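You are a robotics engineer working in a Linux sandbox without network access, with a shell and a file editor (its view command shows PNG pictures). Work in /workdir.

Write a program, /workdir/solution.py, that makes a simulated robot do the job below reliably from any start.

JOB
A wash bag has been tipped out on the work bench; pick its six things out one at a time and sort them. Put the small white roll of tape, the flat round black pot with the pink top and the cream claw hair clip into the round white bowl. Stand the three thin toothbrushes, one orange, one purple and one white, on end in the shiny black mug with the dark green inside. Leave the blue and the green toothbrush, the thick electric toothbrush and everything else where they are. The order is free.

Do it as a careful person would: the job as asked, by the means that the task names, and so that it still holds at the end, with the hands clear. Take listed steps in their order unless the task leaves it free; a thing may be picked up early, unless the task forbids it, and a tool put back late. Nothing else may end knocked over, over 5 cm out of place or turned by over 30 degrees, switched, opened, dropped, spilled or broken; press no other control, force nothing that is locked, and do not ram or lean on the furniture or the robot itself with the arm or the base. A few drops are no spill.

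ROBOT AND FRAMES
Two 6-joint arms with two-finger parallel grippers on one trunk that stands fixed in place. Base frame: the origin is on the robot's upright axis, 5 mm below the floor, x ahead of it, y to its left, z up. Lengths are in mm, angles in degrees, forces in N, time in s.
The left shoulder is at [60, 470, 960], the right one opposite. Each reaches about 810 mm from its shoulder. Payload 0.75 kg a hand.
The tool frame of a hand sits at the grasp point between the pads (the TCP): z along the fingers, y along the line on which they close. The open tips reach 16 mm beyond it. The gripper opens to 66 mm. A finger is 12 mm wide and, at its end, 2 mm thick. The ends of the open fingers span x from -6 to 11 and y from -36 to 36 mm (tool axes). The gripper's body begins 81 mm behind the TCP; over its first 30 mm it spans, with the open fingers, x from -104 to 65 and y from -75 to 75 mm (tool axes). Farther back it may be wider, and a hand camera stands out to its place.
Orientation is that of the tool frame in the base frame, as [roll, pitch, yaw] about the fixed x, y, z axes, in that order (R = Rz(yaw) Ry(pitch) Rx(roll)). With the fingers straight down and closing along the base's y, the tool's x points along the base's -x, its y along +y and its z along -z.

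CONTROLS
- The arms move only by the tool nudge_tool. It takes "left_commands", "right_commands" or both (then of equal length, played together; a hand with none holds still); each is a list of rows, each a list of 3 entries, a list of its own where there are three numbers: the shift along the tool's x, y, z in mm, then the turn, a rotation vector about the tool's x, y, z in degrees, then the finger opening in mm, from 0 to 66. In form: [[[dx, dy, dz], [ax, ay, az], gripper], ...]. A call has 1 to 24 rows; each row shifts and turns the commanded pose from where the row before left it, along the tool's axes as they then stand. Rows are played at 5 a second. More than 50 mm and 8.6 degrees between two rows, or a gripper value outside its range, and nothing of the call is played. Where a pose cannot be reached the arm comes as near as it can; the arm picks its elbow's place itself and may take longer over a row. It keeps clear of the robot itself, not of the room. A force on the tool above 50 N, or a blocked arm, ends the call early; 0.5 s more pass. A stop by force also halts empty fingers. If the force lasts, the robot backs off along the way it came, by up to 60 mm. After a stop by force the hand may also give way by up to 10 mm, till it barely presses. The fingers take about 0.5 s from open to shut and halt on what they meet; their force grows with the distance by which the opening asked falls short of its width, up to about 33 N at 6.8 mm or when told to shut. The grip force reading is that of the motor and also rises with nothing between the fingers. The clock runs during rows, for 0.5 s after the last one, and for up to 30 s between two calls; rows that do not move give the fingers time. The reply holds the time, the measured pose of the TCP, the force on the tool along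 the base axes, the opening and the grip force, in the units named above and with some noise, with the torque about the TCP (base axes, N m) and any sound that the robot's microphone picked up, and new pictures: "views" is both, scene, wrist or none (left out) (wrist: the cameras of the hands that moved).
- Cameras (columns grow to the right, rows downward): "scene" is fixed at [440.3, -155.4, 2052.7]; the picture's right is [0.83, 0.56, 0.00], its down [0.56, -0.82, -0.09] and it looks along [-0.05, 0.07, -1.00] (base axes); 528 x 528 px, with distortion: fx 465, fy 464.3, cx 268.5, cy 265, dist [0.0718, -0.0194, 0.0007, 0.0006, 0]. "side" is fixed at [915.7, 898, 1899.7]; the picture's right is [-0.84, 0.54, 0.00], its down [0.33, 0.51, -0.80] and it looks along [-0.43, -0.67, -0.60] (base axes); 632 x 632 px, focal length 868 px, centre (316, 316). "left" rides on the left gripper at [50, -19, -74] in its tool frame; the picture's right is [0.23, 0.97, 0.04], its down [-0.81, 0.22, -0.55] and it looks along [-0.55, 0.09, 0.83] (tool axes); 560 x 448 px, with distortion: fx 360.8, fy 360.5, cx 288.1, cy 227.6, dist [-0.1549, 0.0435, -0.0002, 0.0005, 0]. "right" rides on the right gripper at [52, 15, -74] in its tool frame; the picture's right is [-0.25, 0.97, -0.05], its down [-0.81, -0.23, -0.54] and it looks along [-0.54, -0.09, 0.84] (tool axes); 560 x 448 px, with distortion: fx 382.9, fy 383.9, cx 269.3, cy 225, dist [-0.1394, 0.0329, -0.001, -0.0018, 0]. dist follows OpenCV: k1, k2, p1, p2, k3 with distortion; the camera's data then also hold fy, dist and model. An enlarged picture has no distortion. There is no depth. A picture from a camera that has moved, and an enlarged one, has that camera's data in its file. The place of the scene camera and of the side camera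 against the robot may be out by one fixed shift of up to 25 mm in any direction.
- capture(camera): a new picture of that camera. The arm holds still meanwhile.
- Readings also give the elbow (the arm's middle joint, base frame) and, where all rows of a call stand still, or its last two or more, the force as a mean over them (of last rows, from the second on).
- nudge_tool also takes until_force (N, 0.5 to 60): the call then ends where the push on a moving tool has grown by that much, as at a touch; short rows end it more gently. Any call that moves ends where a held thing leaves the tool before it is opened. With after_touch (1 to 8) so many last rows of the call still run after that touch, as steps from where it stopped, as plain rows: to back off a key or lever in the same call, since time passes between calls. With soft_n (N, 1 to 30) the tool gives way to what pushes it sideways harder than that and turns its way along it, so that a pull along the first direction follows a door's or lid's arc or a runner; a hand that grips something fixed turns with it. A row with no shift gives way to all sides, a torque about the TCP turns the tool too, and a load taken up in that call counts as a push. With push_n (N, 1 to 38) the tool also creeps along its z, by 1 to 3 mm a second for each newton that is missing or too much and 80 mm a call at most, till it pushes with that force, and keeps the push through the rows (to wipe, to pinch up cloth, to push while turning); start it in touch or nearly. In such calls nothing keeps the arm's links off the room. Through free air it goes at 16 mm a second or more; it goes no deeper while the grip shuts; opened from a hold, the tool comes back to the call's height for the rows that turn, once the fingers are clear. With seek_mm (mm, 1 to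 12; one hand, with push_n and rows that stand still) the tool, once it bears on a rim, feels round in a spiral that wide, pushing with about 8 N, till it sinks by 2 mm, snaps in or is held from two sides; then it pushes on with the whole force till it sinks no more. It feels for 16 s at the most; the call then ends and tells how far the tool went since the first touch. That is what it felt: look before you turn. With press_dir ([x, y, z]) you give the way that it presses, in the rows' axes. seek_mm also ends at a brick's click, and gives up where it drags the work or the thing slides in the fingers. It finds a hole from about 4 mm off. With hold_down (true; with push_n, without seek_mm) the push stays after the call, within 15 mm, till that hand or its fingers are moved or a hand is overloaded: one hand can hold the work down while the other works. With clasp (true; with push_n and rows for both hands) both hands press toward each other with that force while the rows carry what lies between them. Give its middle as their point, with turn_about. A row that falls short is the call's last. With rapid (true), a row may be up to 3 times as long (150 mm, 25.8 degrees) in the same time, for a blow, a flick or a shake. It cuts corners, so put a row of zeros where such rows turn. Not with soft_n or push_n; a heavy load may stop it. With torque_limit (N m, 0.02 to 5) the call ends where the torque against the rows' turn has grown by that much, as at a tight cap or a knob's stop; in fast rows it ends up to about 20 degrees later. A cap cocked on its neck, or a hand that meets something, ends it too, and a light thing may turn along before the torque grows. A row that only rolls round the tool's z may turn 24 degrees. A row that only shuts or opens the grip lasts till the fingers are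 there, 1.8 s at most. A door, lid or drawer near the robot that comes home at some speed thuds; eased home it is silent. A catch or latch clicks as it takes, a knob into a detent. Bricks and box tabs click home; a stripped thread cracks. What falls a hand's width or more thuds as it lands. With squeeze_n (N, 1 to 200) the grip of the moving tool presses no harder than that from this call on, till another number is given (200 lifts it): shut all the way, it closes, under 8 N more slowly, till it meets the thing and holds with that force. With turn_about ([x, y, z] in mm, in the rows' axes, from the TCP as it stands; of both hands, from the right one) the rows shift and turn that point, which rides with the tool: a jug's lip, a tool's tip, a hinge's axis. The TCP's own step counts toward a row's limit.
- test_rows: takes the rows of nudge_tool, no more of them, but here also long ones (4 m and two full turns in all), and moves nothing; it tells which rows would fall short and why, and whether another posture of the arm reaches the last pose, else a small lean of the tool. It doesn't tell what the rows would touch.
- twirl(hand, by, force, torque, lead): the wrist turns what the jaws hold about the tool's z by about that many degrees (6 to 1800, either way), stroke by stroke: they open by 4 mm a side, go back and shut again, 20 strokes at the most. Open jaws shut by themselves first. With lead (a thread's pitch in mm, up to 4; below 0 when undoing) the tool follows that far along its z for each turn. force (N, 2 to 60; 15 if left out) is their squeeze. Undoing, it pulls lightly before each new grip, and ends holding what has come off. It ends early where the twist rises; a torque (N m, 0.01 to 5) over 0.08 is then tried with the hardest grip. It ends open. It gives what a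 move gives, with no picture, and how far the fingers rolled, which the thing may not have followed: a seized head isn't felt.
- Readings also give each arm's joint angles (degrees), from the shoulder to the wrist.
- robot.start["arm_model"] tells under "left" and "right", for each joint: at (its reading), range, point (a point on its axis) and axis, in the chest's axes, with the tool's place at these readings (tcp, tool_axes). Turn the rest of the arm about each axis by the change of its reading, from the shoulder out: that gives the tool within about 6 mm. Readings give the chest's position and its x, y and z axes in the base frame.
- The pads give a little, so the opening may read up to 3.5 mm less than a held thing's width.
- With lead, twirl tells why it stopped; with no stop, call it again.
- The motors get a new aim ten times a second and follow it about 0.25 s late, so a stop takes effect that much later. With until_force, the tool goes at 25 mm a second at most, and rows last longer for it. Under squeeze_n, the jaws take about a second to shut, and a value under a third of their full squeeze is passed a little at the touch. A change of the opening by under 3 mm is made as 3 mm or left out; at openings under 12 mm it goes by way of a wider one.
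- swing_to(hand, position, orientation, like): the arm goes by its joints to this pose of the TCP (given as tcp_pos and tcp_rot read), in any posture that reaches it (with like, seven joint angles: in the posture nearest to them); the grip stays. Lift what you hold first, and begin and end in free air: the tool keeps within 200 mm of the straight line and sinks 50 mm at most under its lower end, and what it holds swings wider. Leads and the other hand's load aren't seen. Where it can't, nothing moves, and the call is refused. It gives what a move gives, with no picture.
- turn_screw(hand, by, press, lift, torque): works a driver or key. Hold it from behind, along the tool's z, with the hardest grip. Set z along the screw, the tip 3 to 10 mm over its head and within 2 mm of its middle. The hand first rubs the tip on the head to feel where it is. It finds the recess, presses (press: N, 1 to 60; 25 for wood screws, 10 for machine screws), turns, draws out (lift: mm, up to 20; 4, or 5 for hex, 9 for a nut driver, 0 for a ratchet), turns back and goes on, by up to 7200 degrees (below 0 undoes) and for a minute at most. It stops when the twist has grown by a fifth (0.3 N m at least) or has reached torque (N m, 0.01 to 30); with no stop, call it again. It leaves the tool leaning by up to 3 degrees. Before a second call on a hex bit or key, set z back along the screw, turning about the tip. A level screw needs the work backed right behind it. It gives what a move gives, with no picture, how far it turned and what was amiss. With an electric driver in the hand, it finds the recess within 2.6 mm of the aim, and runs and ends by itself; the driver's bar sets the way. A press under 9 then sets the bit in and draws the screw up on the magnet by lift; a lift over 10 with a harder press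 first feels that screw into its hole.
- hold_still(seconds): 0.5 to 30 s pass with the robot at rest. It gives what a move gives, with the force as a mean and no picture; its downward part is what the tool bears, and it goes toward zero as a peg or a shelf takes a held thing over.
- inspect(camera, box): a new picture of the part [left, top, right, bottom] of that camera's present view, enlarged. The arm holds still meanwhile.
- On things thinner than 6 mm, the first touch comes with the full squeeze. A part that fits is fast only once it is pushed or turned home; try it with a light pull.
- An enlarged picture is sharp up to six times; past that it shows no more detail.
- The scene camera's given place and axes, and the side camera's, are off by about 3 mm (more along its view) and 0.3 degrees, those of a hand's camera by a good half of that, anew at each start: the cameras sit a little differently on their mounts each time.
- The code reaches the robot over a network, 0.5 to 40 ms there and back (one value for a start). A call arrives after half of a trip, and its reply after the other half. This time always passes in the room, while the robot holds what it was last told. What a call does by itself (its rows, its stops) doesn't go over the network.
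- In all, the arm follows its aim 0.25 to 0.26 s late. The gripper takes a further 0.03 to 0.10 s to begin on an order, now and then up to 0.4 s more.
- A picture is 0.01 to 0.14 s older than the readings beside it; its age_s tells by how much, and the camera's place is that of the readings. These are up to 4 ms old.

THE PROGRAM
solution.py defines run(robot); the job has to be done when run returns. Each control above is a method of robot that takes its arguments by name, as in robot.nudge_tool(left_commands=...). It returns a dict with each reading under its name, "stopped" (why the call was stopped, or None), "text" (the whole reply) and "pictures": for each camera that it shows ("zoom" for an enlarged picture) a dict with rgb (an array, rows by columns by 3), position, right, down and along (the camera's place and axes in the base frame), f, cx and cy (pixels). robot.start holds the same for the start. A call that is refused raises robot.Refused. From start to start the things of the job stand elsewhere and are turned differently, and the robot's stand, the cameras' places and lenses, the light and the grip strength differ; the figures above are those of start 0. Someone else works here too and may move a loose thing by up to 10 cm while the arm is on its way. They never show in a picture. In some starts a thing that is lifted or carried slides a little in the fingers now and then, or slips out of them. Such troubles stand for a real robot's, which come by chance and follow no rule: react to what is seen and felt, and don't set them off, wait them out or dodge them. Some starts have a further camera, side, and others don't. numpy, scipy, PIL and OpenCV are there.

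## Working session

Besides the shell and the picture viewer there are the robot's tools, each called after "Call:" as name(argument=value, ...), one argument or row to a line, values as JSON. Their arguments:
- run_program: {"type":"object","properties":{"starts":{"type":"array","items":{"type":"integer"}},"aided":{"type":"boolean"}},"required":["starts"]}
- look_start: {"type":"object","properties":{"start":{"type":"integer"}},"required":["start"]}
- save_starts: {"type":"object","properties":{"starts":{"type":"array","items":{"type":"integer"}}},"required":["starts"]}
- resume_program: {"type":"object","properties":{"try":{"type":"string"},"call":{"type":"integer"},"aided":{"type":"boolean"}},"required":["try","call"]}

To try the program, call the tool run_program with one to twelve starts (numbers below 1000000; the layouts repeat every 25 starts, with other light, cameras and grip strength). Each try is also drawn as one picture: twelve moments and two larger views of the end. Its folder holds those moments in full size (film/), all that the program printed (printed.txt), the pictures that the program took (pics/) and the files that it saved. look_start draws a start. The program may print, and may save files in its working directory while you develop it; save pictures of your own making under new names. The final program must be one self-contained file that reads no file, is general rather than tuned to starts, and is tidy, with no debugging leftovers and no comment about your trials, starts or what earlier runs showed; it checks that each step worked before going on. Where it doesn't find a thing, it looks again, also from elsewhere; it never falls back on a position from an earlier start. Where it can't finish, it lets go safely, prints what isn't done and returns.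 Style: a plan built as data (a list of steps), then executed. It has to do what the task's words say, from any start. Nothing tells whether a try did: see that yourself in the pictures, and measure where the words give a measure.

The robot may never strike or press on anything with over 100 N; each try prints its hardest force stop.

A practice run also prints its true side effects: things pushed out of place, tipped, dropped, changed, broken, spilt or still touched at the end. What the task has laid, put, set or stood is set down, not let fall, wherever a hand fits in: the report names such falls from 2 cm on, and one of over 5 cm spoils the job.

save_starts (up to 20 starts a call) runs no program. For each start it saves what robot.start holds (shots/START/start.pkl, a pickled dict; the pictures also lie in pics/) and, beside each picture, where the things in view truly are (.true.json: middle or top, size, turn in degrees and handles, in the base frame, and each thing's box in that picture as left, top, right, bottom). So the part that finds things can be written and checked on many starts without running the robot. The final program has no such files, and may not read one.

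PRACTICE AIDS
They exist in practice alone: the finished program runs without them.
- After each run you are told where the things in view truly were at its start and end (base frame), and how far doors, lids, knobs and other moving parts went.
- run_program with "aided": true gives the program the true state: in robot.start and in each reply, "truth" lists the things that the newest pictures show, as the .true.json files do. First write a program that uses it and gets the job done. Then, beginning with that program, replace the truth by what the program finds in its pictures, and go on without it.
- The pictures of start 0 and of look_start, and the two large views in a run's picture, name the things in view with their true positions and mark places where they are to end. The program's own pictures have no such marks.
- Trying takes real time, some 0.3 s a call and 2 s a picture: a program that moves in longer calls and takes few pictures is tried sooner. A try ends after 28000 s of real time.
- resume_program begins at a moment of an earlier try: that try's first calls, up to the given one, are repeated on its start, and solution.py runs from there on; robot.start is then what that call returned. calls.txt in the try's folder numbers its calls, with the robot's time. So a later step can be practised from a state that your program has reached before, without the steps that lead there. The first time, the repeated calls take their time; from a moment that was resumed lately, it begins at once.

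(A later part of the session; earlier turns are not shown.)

Call:
run_program(
  starts=[300,305,309,312,316,318,321,323],
  aided=true,
)

```text
start 300: the program ran to its end; ended at 432 s after 321 calls; force stops 0; side effects: none; picture: runs/018_start300/film.png
truly, at the start (base frame, mm): tape roll middle [526.0, -62.0, 920.0], turned 77.0 degrees; washing bowl middle [537.0, 235.0, 941.0], turned -5.0 degrees; gel pot middle [418.0, -39.0, 920.0], turned 81.0 degrees; hair clip middle [477.0, -240.0, 930.0], turned 162.0 degrees; toothbrush middle [566.0, -97.0, 919.0], turned 82.0 degrees; tooth mug middle [502.0, -413.0, 964.0], turned -167.0 degrees; toothbrush middle [595.0, -116.0, 919.0], turned -95.0 degrees; toothbrush middle [486.0, -77.0, 919.0], turned 84.0 degrees; cleaning cloth middle [521.0, 527.0, 914.0], its own corners [[613.0, 449.0, 914.0], [599.0, 614.0, 914.0], [434.0, 603.0, 914.0], [448.0, 438.0, 915.0]], 100% lying open; fifth hair clip jaw middle [483.0, -228.0, 930.0], turned to -0.0 degrees (shut 0.0, open 45.0); saline bottle cap middle [649.0, -193.0, 1014.0], turned -41.0 degrees; folded glasses middle [584.0, 710.0, 933.0], turned -105.0 degrees; saline bottle middle [649.0, -193.0, 965.0], turned -41.0 degrees
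truly, at the end (base frame, mm): tape roll middle [535.0, 216.0, 924.0], turned -47.0 degrees; washing bowl middle [537.0, 235.0, 941.0], turned -5.0 degrees; gel pot middle [551.0, 252.0, 934.0], turned 159.0 degrees; hair clip middle [516.0, 216.0, 952.0], turned 122.0 degrees; toothbrush middle [518.0, -426.0, 998.0], turned -20.0 degrees; tooth mug middle [503.0, -410.0, 964.0], turned -167.0 degrees; toothbrush middle [523.0, -400.0, 998.0], turned 1.0 degrees; toothbrush middle [530.0, -414.0, 1003.0], turned 0.0 degrees; second monday morning lid middle [345.0, -813.0, 933.0], turned to -0.0 degrees (shut 0.0, open 115.0); cleaning cloth middle [521.0, 527.0, 914.0], its own corners [[613.0, 449.0, 914.0], [599.0, 614.0, 914.0], [434.0, 603.0, 914.0], [448.0, 438.0, 915.0]], 100% lying open; second tuesday morning lid middle [344.0, -841.0, 933.0], turned to -0.0 degrees (shut 0.0, open 115.0); folded glasses middle [584.0, 710.0, 933.0], turned -105.0 degrees; morning pill organiser middle [346.0, -897.0, 921.0], turned -91.0 degrees; pill crusher lever middle [657.0, -414.0, 1012.0], turned to -75.0 degrees (shut -75.0, open 0.0)
truly, parts that move: fifth hair clip jaw turns from 0 (shut) to 45 (open) degrees: -0 at the start, -0 to -0 on the way, -0 at the end; second monday morning lid turns from 0 (shut) to 115 (open) degrees: -0 at the start, -0 to -0 on the way, -0 at the end; second tuesday morning lid turns from 0 (shut) to 115 (open) degrees: -0 at the start, -0 to -0 on the way, -0 at the end; dental drawer slides from 0 (shut) to 348 (open) mm: 0 at the start, 0 to 0 on the way, 0 at the end; pill crusher lever turns from -75 (shut) to 0 (open) degrees: -75 at the start, -75 to -75 on the way, -75 at the end; battery tester slider slides from 0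 (shut) to 15 (open) mm: -0 at the start, -0 to -0 on the way, -0 at the end; second wednesday morning lid turns from 0 (shut) to 115 (open) degrees: -0 at the start, -0 to -0 on the way, -0 at the end; second thursday morning lid turns from 0 (shut) to 115 (open) degrees: -0 at the start, -0 to -0 on the way, -0 at the end

start 305: the program ran to its end; ended at 389 s after 291 calls; force stops 0; side effects: none; picture: runs/018_start305/film.png
truly, at the start (base frame, mm): tape roll middle [494.0, 108.0, 923.0], turned 91.0 degrees; washing bowl middle [400.0, 295.0, 938.0], turned -10.0 degrees; gel pot middle [383.0, 149.0, 914.0], turned 155.0 degrees; hair clip middle [424.0, -20.0, 926.0], turned -58.0 degrees; toothbrush middle [573.0, 97.0, 913.0], turned -100.0 degrees; tooth mug middle [519.0, -221.0, 958.0], turned -124.0 degrees; toothbrush middle [513.0, 86.0, 913.0], turned 87.0 degrees; toothbrush middle [478.0, 82.0, 913.0], turned 91.0 degrees; second monday morning lid middle [408.0, -658.0, 926.0], turned to -0.0 degrees (shut 0.0, open 115.0); second tuesday morning lid middle [411.0, -686.0, 926.0], turned to -0.0 degrees (shut 0.0, open 115.0); second wednesday morning lid middle [413.0, -713.0, 926.0], turned to -0.0 degrees (shut 0.0, open 115.0); second thursday morning lid middle [415.0, -741.0, 926.0], turned to -0.0 degrees (shut 0.0, open 115.0); morning pill organiser middle [418.0, -741.0, 915.0], turned -85.0 degrees; fifth hair clip jaw middle [409.0, -26.0, 926.0], turned to -0.0 degrees (shut 0.0, open 45.0); second friday morning lid middle [417.0, -768.0, 926.0], turned to -0.0 degrees (shut 0.0, open 115.0); tablet middle [617.0, -444.0, 912.0], turned -85.0 degrees
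truly, at the end (base frame, mm): tape roll middle [394.0, 267.0, 918.0], turned 52.0 degrees; washing bowl middle [386.0, 290.0, 938.0], turned -9.0 degrees; gel pot middle [369.0, 304.0, 928.0], turned -113.0 degrees; hair clip middle [411.0, 296.0, 944.0], turned 87.0 degrees; toothbrush middle [505.0, -200.0, 994.0], turned 85.0 degrees; tooth mug middle [520.0, -220.0, 958.0], turned -124.0 degrees; toothbrush middle [534.0, -198.0, 991.0], turned 27.0 degrees; toothbrush middle [539.0, -207.0, 993.0], turned 22.0 degrees; second monday morning lid middle [408.0, -658.0, 926.0], turned to -0.0 degrees (shut 0.0, open 115.0); second tuesday morning lid middle [411.0, -686.0, 926.0], turned to -0.0 degrees (shut 0.0, open 115.0); second wednesday morning lid middle [413.0, -713.0, 926.0], turned to -0.0 degrees (shut 0.0, open 115.0); cleaning cloth middle [442.0, 694.0, 908.0], its own corners [[541.0, 626.0, 908.0], [510.0, 788.0, 908.0], [347.0, 760.0, 908.0], [378.0, 598.0, 908.0]], 100% lying open; second thursday morning lid middle [415.0, -741.0, 926.0], turned to -0.0 degrees (shut 0.0, open 115.0); morning pill organiser middle [418.0, -741.0, 915.0], turned -85.0 degrees; second friday morning lid middle [417.0, -768.0, 926.0], turned to -0.0 degrees (shut 0.0, open 115.0); second saturday morning lid middle [420.0, -796.0, 926.0], turned to -0.0 degrees (shut 0.0, open 115.0)
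truly, parts that move: second monday morning lid turns from 0 (shut) to 115 (open) degrees: -0 at the start, -0 to -0 on the way, -0 at the end; second tuesday morning lid turns from 0 (shut) to 115 (open) degrees: -0 at the start, -0 to -0 on the way, -0 at the end; second wednesday morning lid turns from 0 (shut) to 115 (open) degrees: -0 at the start, -0 to -0 on the way, -0 at the end; second thursday morning lid turns from 0 (shut) to 115 (open) degrees: -0 at the start, -0 to -0 on the way, -0 at the end; fifth hair clip jaw turns from 0 (shut) to 45 (open) degrees: -0 at the start, -0 to -0 on the way, -0 at the end; second friday morning lid turns from 0 (shut) to 115 (open) degrees: -0 at the start, -0 to -0 on the way, -0 at the end; second saturday morning lid turns from 0 (shut) to 115 (open) degrees: -0 at the start, -0 to -0 on the way, -0 at the end; pill crusher lever turns from -75 (shut) to 0 (open) degrees: -75 at the start, -75 to -75 on the way, -75 at the end

start 309: the program ran to its end; ended at 308 s after 247 calls; force stops 0; side effects: none; picture: runs/018_start309/film.png
truly, at the start (base frame, mm): tape roll middle [456.0, -82.0, 919.0], turned 89.0 degrees; washing bowl middle [398.0, 143.0, 939.0], turned 148.0 degrees; gel pot middle [368.0, -44.0, 915.0], turned 11.0 degrees; hair clip middle [339.0, -122.0, 927.0], turned 162.0 degrees; toothbrush middle [516.0, -108.0, 913.0], turned 84.0 degrees; tooth mug middle [420.0, -441.0, 957.0], turned 44.0 degrees; toothbrush middle [485.0, -120.0, 913.0], turned 87.0 degrees; toothbrush middle [442.0, -132.0, 913.0], turned 98.0 degrees; cleaning cloth middle [433.0, 490.0, 908.0], its own corners [[529.0, 419.0, 908.0], [504.0, 581.0, 908.0], [341.0, 559.0, 908.0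], [367.0, 396.0, 908.0]], 100% lying open; fifth hair clip jaw middle [346.0, -108.0, 926.0], turned to -0.0 degrees (shut 0.0, open 45.0); folded glasses middle [482.0, 675.0, 926.0], turned -101.0 degrees; pill crusher lever middle [623.0, -385.0, 1005.0], turned to -75.0 degrees (shut -75.0, open 0.0); pill crusher middle [602.0, -419.0, 927.0], turned -32.0 degrees; battery tester slider middle [631.0, -174.0, 935.0], slid to -0.0 (shut 0.0, open 15.0); saline bottle cap middle [704.0, -246.0, 1010.0], turned -108.0 degrees
truly, at the end (base frame, mm): tape roll middle [419.0, 128.0, 918.0], turned 86.0 degrees; washing bowl middle [396.0, 143.0, 939.0], turned 148.0 degrees; gel pot middle [374.0, 147.0, 928.0], turned -110.0 degrees; hair clip middle [429.0, 155.0, 944.0], turned -85.0 degrees; toothbrush middle [422.0, -418.0, 992.0], turned 114.0 degrees; tooth mug middle [420.0, -441.0, 957.0], turned 44.0 degrees; toothbrush middle [384.0, -451.0, 1004.0], turned 166.0 degrees; toothbrush middle [409.0, -424.0, 990.0], turned 113.0 degrees; cleaning cloth middle [433.0, 490.0, 908.0], its own corners [[529.0, 419.0, 908.0], [504.0, 581.0, 908.0], [341.0, 559.0, 908.0], [367.0, 396.0, 908.0]], 100% lying open; second monday morning lid middle [358.0, -850.0, 926.0], turned to -0.0 degrees (shut 0.0, open 115.0); second tuesday morning lid middle [359.0, -878.0, 926.0], turned to -0.0 degrees (shut 0.0, open 115.0); second wednesday morning lid middle [361.0, -906.0, 926.0], turned to -0.0 degrees (shut 0.0, open 115.0); pill crusher lever middle [623.0, -385.0, 1005.0], turned to -75.0 degrees (shut -75.0, open 0.0); tablet middle [614.0, -612.0, 912.0], turned -125.0 degrees
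truly, parts that move: fifth hair clip jaw turns from 0 (shut) to 45 (open) degrees: -0 at the start, -0 to 45 on the way, -0 at the end; pill crusher lever turns from -75 (shut) to 0 (open) degrees: -75 at the start, -75 to -75 on the way, -75 at the end; battery tester slider slides from 0 (shut) to 15 (open) mm: -0 at the start, -0 to -0 on the way, -0 at the end; second monday morning lid turns from 0 (shut) to 115 (open) degrees: -0 at the start, -0 to -0 on the way, -0 at the end; second tuesday morning lid turns from 0 (shut) to 115 (open) degrees: -0 at the start, -0 to -0 on the way, -0 at the end; second wednesday morning lid turns from 0 (shut) to 115 (open) degrees: -0 at the start, -0 to -0 on the way, -0 at the end

start 312: the program ran to its end; ended at 289 s after 218 calls; force stops 0; side effects: none; picture: runs/018_start312/film.png
truly, at the start (base frame, mm): tape roll middle [501.0, 153.0, 920.0], turned 101.0 degrees; washing bowl middle [423.0, 366.0, 937.0], turned 83.0 degrees; gel pot middle [408.0, 163.0, 912.0], turned -179.0 degrees; hair clip middle [403.0, 57.0, 924.0], turned 77.0 degrees; toothbrush middle [509.0, 135.0, 910.0], turned 96.0 degrees; tooth mug middle [526.0, -80.0, 955.0], turned 89.0 degrees; toothbrush middle [477.0, 132.0, 910.0], turned 96.0 degrees; toothbrush middle [448.0, 129.0, 910.0], turned 96.0 degrees; second monday morning lid middle [450.0, -613.0, 924.0], turned to -0.0 degrees (shut 0.0, open 115.0); second tuesday morning lid middle [455.0, -640.0, 924.0], turned to -0.0 degrees (shut 0.0, open 115.0); second wednesday morning lid middle [460.0, -668.0, 924.0], turned to -0.0 degrees (shut 0.0, open 115.0); fifth hair clip jaw middle [419.0, 52.0, 924.0], turned to -0.0 degrees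 (shut 0.0, open 45.0); second thursday morning lid middle [465.0, -696.0, 924.0], turned to -0.0 degrees (shut 0.0, open 115.0); morning pill organiser middle [468.0, -696.0, 912.0], turned -80.0 degrees; second friday morning lid middle [470.0, -724.0, 924.0], turned to -0.0 degrees (shut 0.0, open 115.0); second saturday morning lid middle [475.0, -752.0, 924.0], turned to -0.0 degrees (shut 0.0, open 115.0)
truly, at the end (base frame, mm): tape roll middle [446.0, 371.0, 915.0], turned 105.0 degrees; washing bowl middle [420.0, 367.0, 937.0], turned 83.0 degrees; gel pot middle [397.0, 365.0, 925.0], turned -2.0 degrees; hair clip middle [441.0, 366.0, 946.0], turned 93.0 degrees; toothbrush middle [534.0, -105.0, 991.0], turned -38.0 degrees; tooth mug middle [527.0, -80.0, 955.0], turned 89.0 degrees; toothbrush middle [552.0, -73.0, 991.0], turned -21.0 degrees; toothbrush middle [543.0, -92.0, 988.0], turned -35.0 degrees; second monday morning lid middle [450.0, -613.0, 924.0], turned to -0.0 degrees (shut 0.0, open 115.0); second tuesday morning lid middle [455.0, -640.0, 924.0], turned to -0.0 degrees (shut 0.0, open 115.0); cleaning cloth middle [349.0, 734.0, 905.0], its own corners [[455.0, 677.0, 905.0], [408.0, 835.0, 905.0], [248.0, 791.0, 905.0], [295.0, 632.0, 906.0]], 100% lying open; second wednesday morning lid middle [460.0, -668.0, 924.0], turned to -0.0 degrees (shut 0.0, open 115.0); second thursday morning lid middle [465.0, -696.0, 924.0], turned to -0.0 degrees (shut 0.0, open 115.0); fifth hair clip jaw middle [457.0, 365.0, 946.0], turned to -0.0 degrees (shut 0.0, open 45.0); morning pill organiser middle [468.0, -696.0, 912.0], turned -80.0 degrees; second friday morning lid middle [470.0, -724.0, 924.0], turned to -0.0 degrees (shut 0.0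, open 115.0)
truly, parts that move: second monday morning lid turns from 0 (shut) to 115 (open) degrees: -0 at the start, -0 to -0 on the way, -0 at the end; second tuesday morning lid turns from 0 (shut) to 115 (open) degrees: -0 at the start, -0 to -0 on the way, -0 at the end; second wednesday morning lid turns from 0 (shut) to 115 (open) degrees: -0 at the start, -0 to -0 on the way, -0 at the end; fifth hair clip jaw turns from 0 (shut) to 45 (open) degrees: -0 at the start, -0 to 10.4 on the way, -0 at the end; second thursday morning lid turns from 0 (shut) to 115 (open) degrees: -0 at the start, -0 to -0 on the way, -0 at the end; second friday morning lid turns from 0 (shut) to 115 (open) degrees: -0 at the start, -0 to -0 on the way, -0 at the end; second saturday morning lid turns from 0 (shut) to 115 (open) degrees: -0 at the start, -0 to -0 on the way, -0 at the end; pill crusher lever turns from -75 (shut) to 0 (open) degrees: -75 at the start, -75 to -75 on the way, -75 at the end
the clip is no longer where it was

start 316: the program ran to its end; ended at 413 s after 297 calls; force stops 0; side effects: none; picture: runs/018_start316/film.png
truly, at the start (base frame, mm): tape roll middle [497.0, -105.0, 926.0], turned 88.0 degrees; washing bowl middle [492.0, 242.0, 940.0], turned -169.0 degrees; gel pot middle [380.0, -18.0, 917.0], turned -24.0 degrees; hair clip middle [388.0, -178.0, 929.0], turned 163.0 degrees; toothbrush middle [553.0, -136.0, 916.0], turned 91.0 degrees; tooth mug middle [442.0, -387.0, 960.0], turned 137.0 degrees; toothbrush middle [510.0, -122.0, 916.0], turned 87.0 degrees; toothbrush middle [476.0, -119.0, 916.0], turned 87.0 degrees; fifth hair clip jaw middle [394.0, -164.0, 928.0], turned to -0.0 degrees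 (shut 0.0, open 45.0); cleaning cloth middle [476.0, 479.0, 911.0], its own corners [[571.0, 406.0, 911.0], [548.0, 569.0, 911.0], [385.0, 549.0, 911.0], [408.0, 386.0, 912.0]], 100% lying open; folded glasses middle [529.0, 663.0, 930.0], turned -102.0 degrees; water jug middle [676.0, 475.0, 971.0], turned 124.0 degrees
truly, at the end (base frame, mm): tape roll middle [522.0, 228.0, 921.0], turned 96.0 degrees; washing bowl middle [507.0, 242.0, 940.0], turned -159.0 degrees; gel pot middle [516.0, 217.0, 939.0], turned -78.0 degrees; hair clip middle [497.0, 256.0, 933.0], turned -156.0 degrees; toothbrush middle [452.0, -365.0, 996.0], turned 99.0 degrees; tooth mug middle [442.0, -387.0, 960.0], turned 136.0 degrees; toothbrush middle [406.0, -398.0, 1007.0], turned 168.0 degrees; toothbrush middle [437.0, -368.0, 994.0], turned 107.0 degrees; cleaning cloth middle [476.0, 479.0, 911.0], its own corners [[571.0, 406.0, 911.0], [548.0, 569.0, 911.0], [385.0, 549.0, 911.0], [408.0, 386.0, 912.0]], 100% lying open; second monday morning lid middle [372.0, -860.0, 929.0], turned to -0.0 degrees (shut 0.0, open 115.0); tablet middle [572.0, -645.0, 915.0], turned -111.0 degrees; tablet middle [585.0, -613.0, 915.0], turned -111.0 degrees; second tuesday morning lid middle [373.0, -887.0, 929.0], turned to -0.0 degrees (shut 0.0, open 115.0); tablet middle [597.0, -582.0, 915.0], turned -111.0 degrees; tablet dish middle [601.0, -620.0, 914.0], turned -111.0 degrees; second wednesday morning lid middle [374.0, -915.0, 929.0], turned to -0.0 degrees (shut 0.0, open 115.0)
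truly, parts that move: fifth hair clip jaw turns from 0 (shut) to 45 (open) degrees: -0 at the start, -0 to -0 on the way, -0 at the end; second monday morning lid turns from 0 (shut) to 115 (open) degrees: -0 at the start, -0 to -0 on the way, -0 at the end; second tuesday morning lid turns from 0 (shut) to 115 (open) degrees: -0 at the start, -0 to -0 on the way, -0 at the end; battery tester slider slides from 0 (shut) to 15 (open) mm: -0 at the start, -0 to -0 on the way, -0 at the end; pill crusher lever turns from -75 (shut) to 0 (open) degrees: -75 at the start, -75 to -75 on the way, -75 at the end; second wednesday morning lid turns from 0 (shut) to 115 (open) degrees: -0 at the start, -0 to -0 on the way, -0 at the end
stopped in row 6 (left hand): the held thing left the tool; the commanded pose is now the measured one

start 318: the program ran to its end; ended at 340 s after 226 calls; force stops 0; side effects: none; picture: runs/018_start318/film.png
truly, at the start (base frame, mm): tape roll middle [454.0, -17.0, 911.0], turned 96.0 degrees; washing bowl middle [434.0, 210.0, 923.0], turned -53.0 degrees; gel pot middle [342.0, -6.0, 902.0], turned -141.0 degrees; hair clip middle [338.0, -159.0, 913.0], turned -122.0 degrees; toothbrush middle [528.0, -86.0, 901.0], turned -69.0 degrees; tooth mug middle [542.0, -391.0, 946.0], turned 110.0 degrees; toothbrush middle [468.0, -49.0, 901.0], turned 98.0 degrees; toothbrush middle [431.0, -47.0, 901.0], turned 93.0 degrees; fifth hair clip jaw middle [327.0, -150.0, 912.0], turned to -0.0 degrees (shut 0.0, open 45.0); cleaning cloth middle [346.0, 557.0, 897.0], its own corners [[450.0, 500.0, 897.0], [404.0, 657.0, 897.0], [245.0, 613.0, 896.0], [292.0, 456.0, 897.0]], 100% lying open; water jug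 middle [577.0, 528.0, 956.0], turned 102.0 degrees; folded glasses middle [371.0, 747.0, 915.0], turned -94.0 degrees; saline bottle cap middle [624.0, -156.0, 1005.0], turned -118.0 degrees; comb middle [564.0, 340.0, 896.0], turned -75.0 degrees; scarf ring middle [529.0, 714.0, 902.0], turned 96.0 degrees; saline bottle middle [624.0, -156.0, 952.0], turned -118.0 degrees
truly, at the end (base frame, mm): tape roll middle [453.0, 223.0, 906.0], turned 66.0 degrees; washing bowl middle [435.0, 211.0, 923.0], turned -54.0 degrees; gel pot middle [415.0, 208.0, 915.0], turned 32.0 degrees; hair clip middle [463.0, 195.0, 930.0], turned -112.0 degrees; toothbrush middle [542.0, -366.0, 982.0], turned 55.0 degrees; tooth mug middle [542.0, -391.0, 946.0], turned 110.0 degrees; toothbrush middle [571.0, -391.0, 986.0], turned 18.0 degrees; toothbrush middle [555.0, -373.0, 976.0], turned 55.0 degrees; cleaning cloth middle [346.0, 557.0, 897.0], its own corners [[450.0, 500.0, 897.0], [404.0, 657.0, 897.0], [245.0, 613.0, 896.0], [292.0, 456.0, 897.0]], 100% lying open; folded glasses middle [371.0, 747.0, 915.0], turned -94.0 degrees; second monday morning lid middle [444.0, -783.0, 915.0], turned to -0.0 degrees (shut 0.0, open 115.0); water jug middle [577.0, 528.0, 956.0], turned 102.0 degrees; second tuesday morning lid middle [449.0, -810.0, 915.0], turned to -0.0 degrees (shut 0.0, open 115.0); second wednesday morning lid middle [454.0, -837.0, 915.0], turned to -0.0 degrees (shut 0.0, open 115.0); second thursday morning lid middle [459.0, -864.0, 915.0], turned to -0.0 degrees (shut 0.0, open 115.0); trinket dish middle [547.0, 767.0, 903.0], turned -84.0 degrees
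truly, parts that move: fifth hair clip jaw turns from 0 (shut) to 45 (open) degrees: -0 at the start, -0 to 14.3 on the way, -0 at the end; second monday morning lid turns from 0 (shut) to 115 (open) degrees: -0 at the start, -0 to -0 on the way, -0 at the end; second tuesday morning lid turns from 0 (shut) to 115 (open) degrees: -0 at the start, -0 to -0 on the way, -0 at the end; second wednesday morning lid turns from 0 (shut) to 115 (open) degrees: -0 at the start, -0 to -0 on the way, -0 at the end; second thursday morning lid turns from 0 (shut) to 115 (open) degrees: -0 at the start, -0 to -0 on the way, -0 at the end; battery tester slider slides from 0 (shut) to 15 (open) mm: -0 at the start, -0 to -0 on the way, -0 at the end; pill crusher lever turns from -75 (shut) to 0 (open) degrees: -75 at the start, -75 to -75 on the way, -75 at the end; dental drawer slides from 0 (shut) to 345 (open) mm: 0 at the start, 0 to 0 on the way, 0 at the end

start 321: the program ran to its end; ended at 345 s after 245 calls; force stops 0; side effects: none; picture: runs/018_start321/film.png
truly, at the start (base frame, mm): tape roll middle [465.0, -34.0, 912.0], turned 92.0 degrees; washing bowl middle [383.0, 154.0, 927.0], turned -82.0 degrees; gel pot middle [333.0, -34.0, 904.0], turned 19.0 degrees; hair clip middle [366.0, -210.0, 915.0], turned 146.0 degrees; toothbrush middle [513.0, -64.0, 902.0], turned 88.0 degrees; tooth mug middle [521.0, -298.0, 946.0], turned 80.0 degrees; toothbrush middle [479.0, -52.0, 902.0], turned 88.0 degrees; toothbrush middle [443.0, -66.0, 902.0], turned 94.0 degrees; cleaning cloth middle [403.0, 538.0, 897.0], its own corners [[502.0, 474.0, 897.0], [469.0, 632.0, 897.0], [310.0, 602.0, 897.0], [343.0, 443.0, 898.0]], 100%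 lying open; fifth hair clip jaw middle [377.0, -199.0, 915.0], turned to -0.0 degrees (shut 0.0, open 45.0); folded glasses middle [443.0, 723.0, 915.0], turned -98.0 degrees; comb middle [575.0, 339.0, 896.0], turned -116.0 degrees; water jug middle [653.0, 559.0, 957.0], turned 85.0 degrees; scarf ring middle [596.0, 671.0, 902.0], turned 92.0 degrees; battery drawer middle [473.0, 572.0, 757.0], slid to 0.0 (shut 0.0, open 340.0)
truly, at the end (base frame, mm): tape roll middle [390.0, 179.0, 907.0], turned -57.0 degrees; washing bowl middle [382.0, 155.0, 927.0], turned -82.0 degrees; gel pot middle [366.0, 141.0, 917.0], turned -111.0 degrees; hair clip middle [361.0, 125.0, 944.0], turned 101.0 degrees; toothbrush middle [545.0, -292.0, 983.0], turned 63.0 degrees; tooth mug middle [519.0, -300.0, 946.0], turned 80.0 degrees; toothbrush middle [505.0, -282.0, 980.0], turned 100.0 degrees; toothbrush middle [526.0, -276.0, 981.0], turned 110.0 degrees; cleaning cloth middle [403.0, 538.0, 897.0], its own corners [[502.0, 474.0, 897.0], [469.0, 632.0, 897.0], [310.0, 602.0, 897.0], [343.0, 443.0, 898.0]], 100% lying open; folded glasses middle [443.0, 723.0, 915.0], turned -98.0 degrees; second monday morning lid middle [393.0, -782.0, 916.0], turned to -0.0 degrees (shut 0.0, open 115.0); second tuesday morning lid middle [396.0, -811.0, 916.0], turned to -0.0 degrees (shut 0.0, open 115.0); second wednesday morning lid middle [398.0, -839.0, 916.0], turned to -0.0 degrees (shut 0.0, open 115.0); second thursday morning lid middle [401.0, -868.0, 916.0], turned to -0.0 degrees (shut 0.0, open 115.0); tablet middle [579.0, -510.0, 901.0], turned -79.0 degrees; tablet middle [585.0, -540.0, 901.0], turned -79.0 degrees
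truly, parts that move: fifth hair clip jaw turns from 0 (shut) to 45 (open) degrees: -0 at the start, -0 to 0.4 on the way, -0 at the end; battery drawer slides from 0 (shut) to 340 (open) mm: 0 at the start, 0 to 0 on the way, 0 at the end; second monday morning lid turns from 0 (shut) to 115 (open) degrees: -0 at the start, -0 to -0 on the way, -0 at the end; second tuesday morning lid turns from 0 (shut) to 115 (open) degrees: -0 at the start, -0 to -0 on the way, -0 at the end; second wednesday morning lid turns from 0 (shut) to 115 (open) degrees: -0 at the start, -0 to -0 on the way, -0 at the end; second thursday morning lid turns from 0 (shut) to 115 (open) degrees: -0 at the start, -0 to -0 on the way, -0 at the end; battery tester slider slides from 0 (shut) to 14 (open) mm: -0 at the start, -0 to -0 on the way, -0 at the end; pill crusher lever turns from -75 (shut) to 0 (open) degrees: -75 at the start, -75 to -75 on the way, -75 at the end
the fingers did not close on the white toothbrush

start 323: the program ran to its end; ended at 370 s after 265 calls; force stops 0; side effects: none; picture: runs/018_start323/film.png
truly, at the start (base frame, mm): tape roll middle [529.0, -125.0, 923.0], turned 98.0 degrees; washing bowl middle [445.0, 109.0, 939.0], turned -51.0 degrees; gel pot middle [455.0, -131.0, 917.0], turned -171.0 degrees; hair clip middle [372.0, -154.0, 928.0], turned 175.0 degrees; toothbrush middle [547.0, -151.0, 916.0], turned 81.0 degrees; tooth mug middle [496.0, -384.0, 961.0], turned -164.0 degrees; toothbrush middle [598.0, -167.0, 916.0], turned -87.0 degrees; toothbrush middle [495.0, -162.0, 916.0], turned 93.0 degrees; cleaning cloth middle [465.0, 461.0, 912.0], its own corners [[564.0, 392.0, 912.0], [535.0, 555.0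, 912.0], [371.0, 528.0, 912.0], [401.0, 365.0, 912.0]], 100% lying open; fifth hair clip jaw middle [375.0, -140.0, 928.0], turned to -0.0 degrees (shut 0.0, open 45.0); folded glasses middle [511.0, 649.0, 930.0], turned -100.0 degrees
truly, at the end (base frame, mm): tape roll middle [467.0, 112.0, 921.0], turned 99.0 degrees; washing bowl middle [445.0, 109.0, 939.0], turned -52.0 degrees; gel pot middle [425.0, 112.0, 931.0], turned 179.0 degrees; hair clip middle [419.0, 86.0, 960.0], turned 65.0 degrees; toothbrush middle [519.0, -367.0, 1001.0], turned 85.0 degrees; tooth mug middle [496.0, -384.0, 961.0], turned -164.0 degrees; toothbrush middle [496.0, -358.0, 998.0], turned 128.0 degrees; toothbrush middle [476.0, -370.0, 993.0], turned 120.0 degrees; cleaning cloth middle [465.0, 461.0, 912.0], its own corners [[564.0, 392.0, 912.0], [535.0, 555.0, 912.0], [371.0, 528.0, 912.0], [401.0, 365.0, 912.0]], 100% lying open; second monday morning lid middle [417.0, -886.0, 931.0], turned to -0.0 degrees (shut 0.0, open 115.0)
truly, parts that move: fifth hair clip jaw turns from 0 (shut) to 45 (open) degrees: -0 at the start, -0 to -0 on the way, -0 at the end; second monday morning lid turns from 0 (shut) to 115 (open) degrees: -0 at the start, -0 to -0 on the way, -0 at the end; battery tester slider slides from 0 (shut) to 15 (open) mm: -0 at the start, -0 to -0 on the way, -0 at the end; pill crusher lever turns from -75 (shut) to 0 (open) degrees: -75 at the start, -75 to -75 on the way, -75 at the end
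the white toothbrush is no longer where it was
```

```bash
cd /workdir && ls dev && wc -l dev/p*.py solution.py && cat dev/build.sh
```

```text
an.py
an2.sh
build.sh
collect1.py
common.py
debug.py
errs.pkl
exp_base.py
inject.py
kin0.py
mont.py
mv.py
offs.npy
p1_base.py
p2_view.py
p3_things.py
p4_calib.py
p5_arm.py
p6_plan.py
p7_job.py
pics.py
reg0.py
sub.py
t1.py
t10.py
t11.py
t12.py
t13.py
t14.py
t15.py
t16.py
t17.py
t18.py
t19.py
t2.py
t20.py
t21.py
t22.py
t23.py
t3.py
t30.py
t31.py
t32.py
t33.py
t34.py
t35.py
t36.py
t37.py
t38.py
t39.py
t4.py
t5.py
t6.py
t7.py
t8.py
t9.py
v1
v2
v3
   174 dev/p1_base.py
   126 dev/p2_view.py
   320 dev/p3_things.py
   142 dev/p4_calib.py
   134 dev/p5_arm.py
   222 dev/p6_plan.py
   351 dev/p7_job.py
    12 dev/pics.py
  1535 solution.py
  3016 total
#!/bin/sh
# build.sh [debug]
cd /workdir; cat dev/p[0-9]_*.py > solution.py
if [ "$1" = debug ]; then cat dev/debug.py >> solution.py; fi
python3 -m py_compile solution.py && wc -l solution.py; rm -rf __pycache__
```

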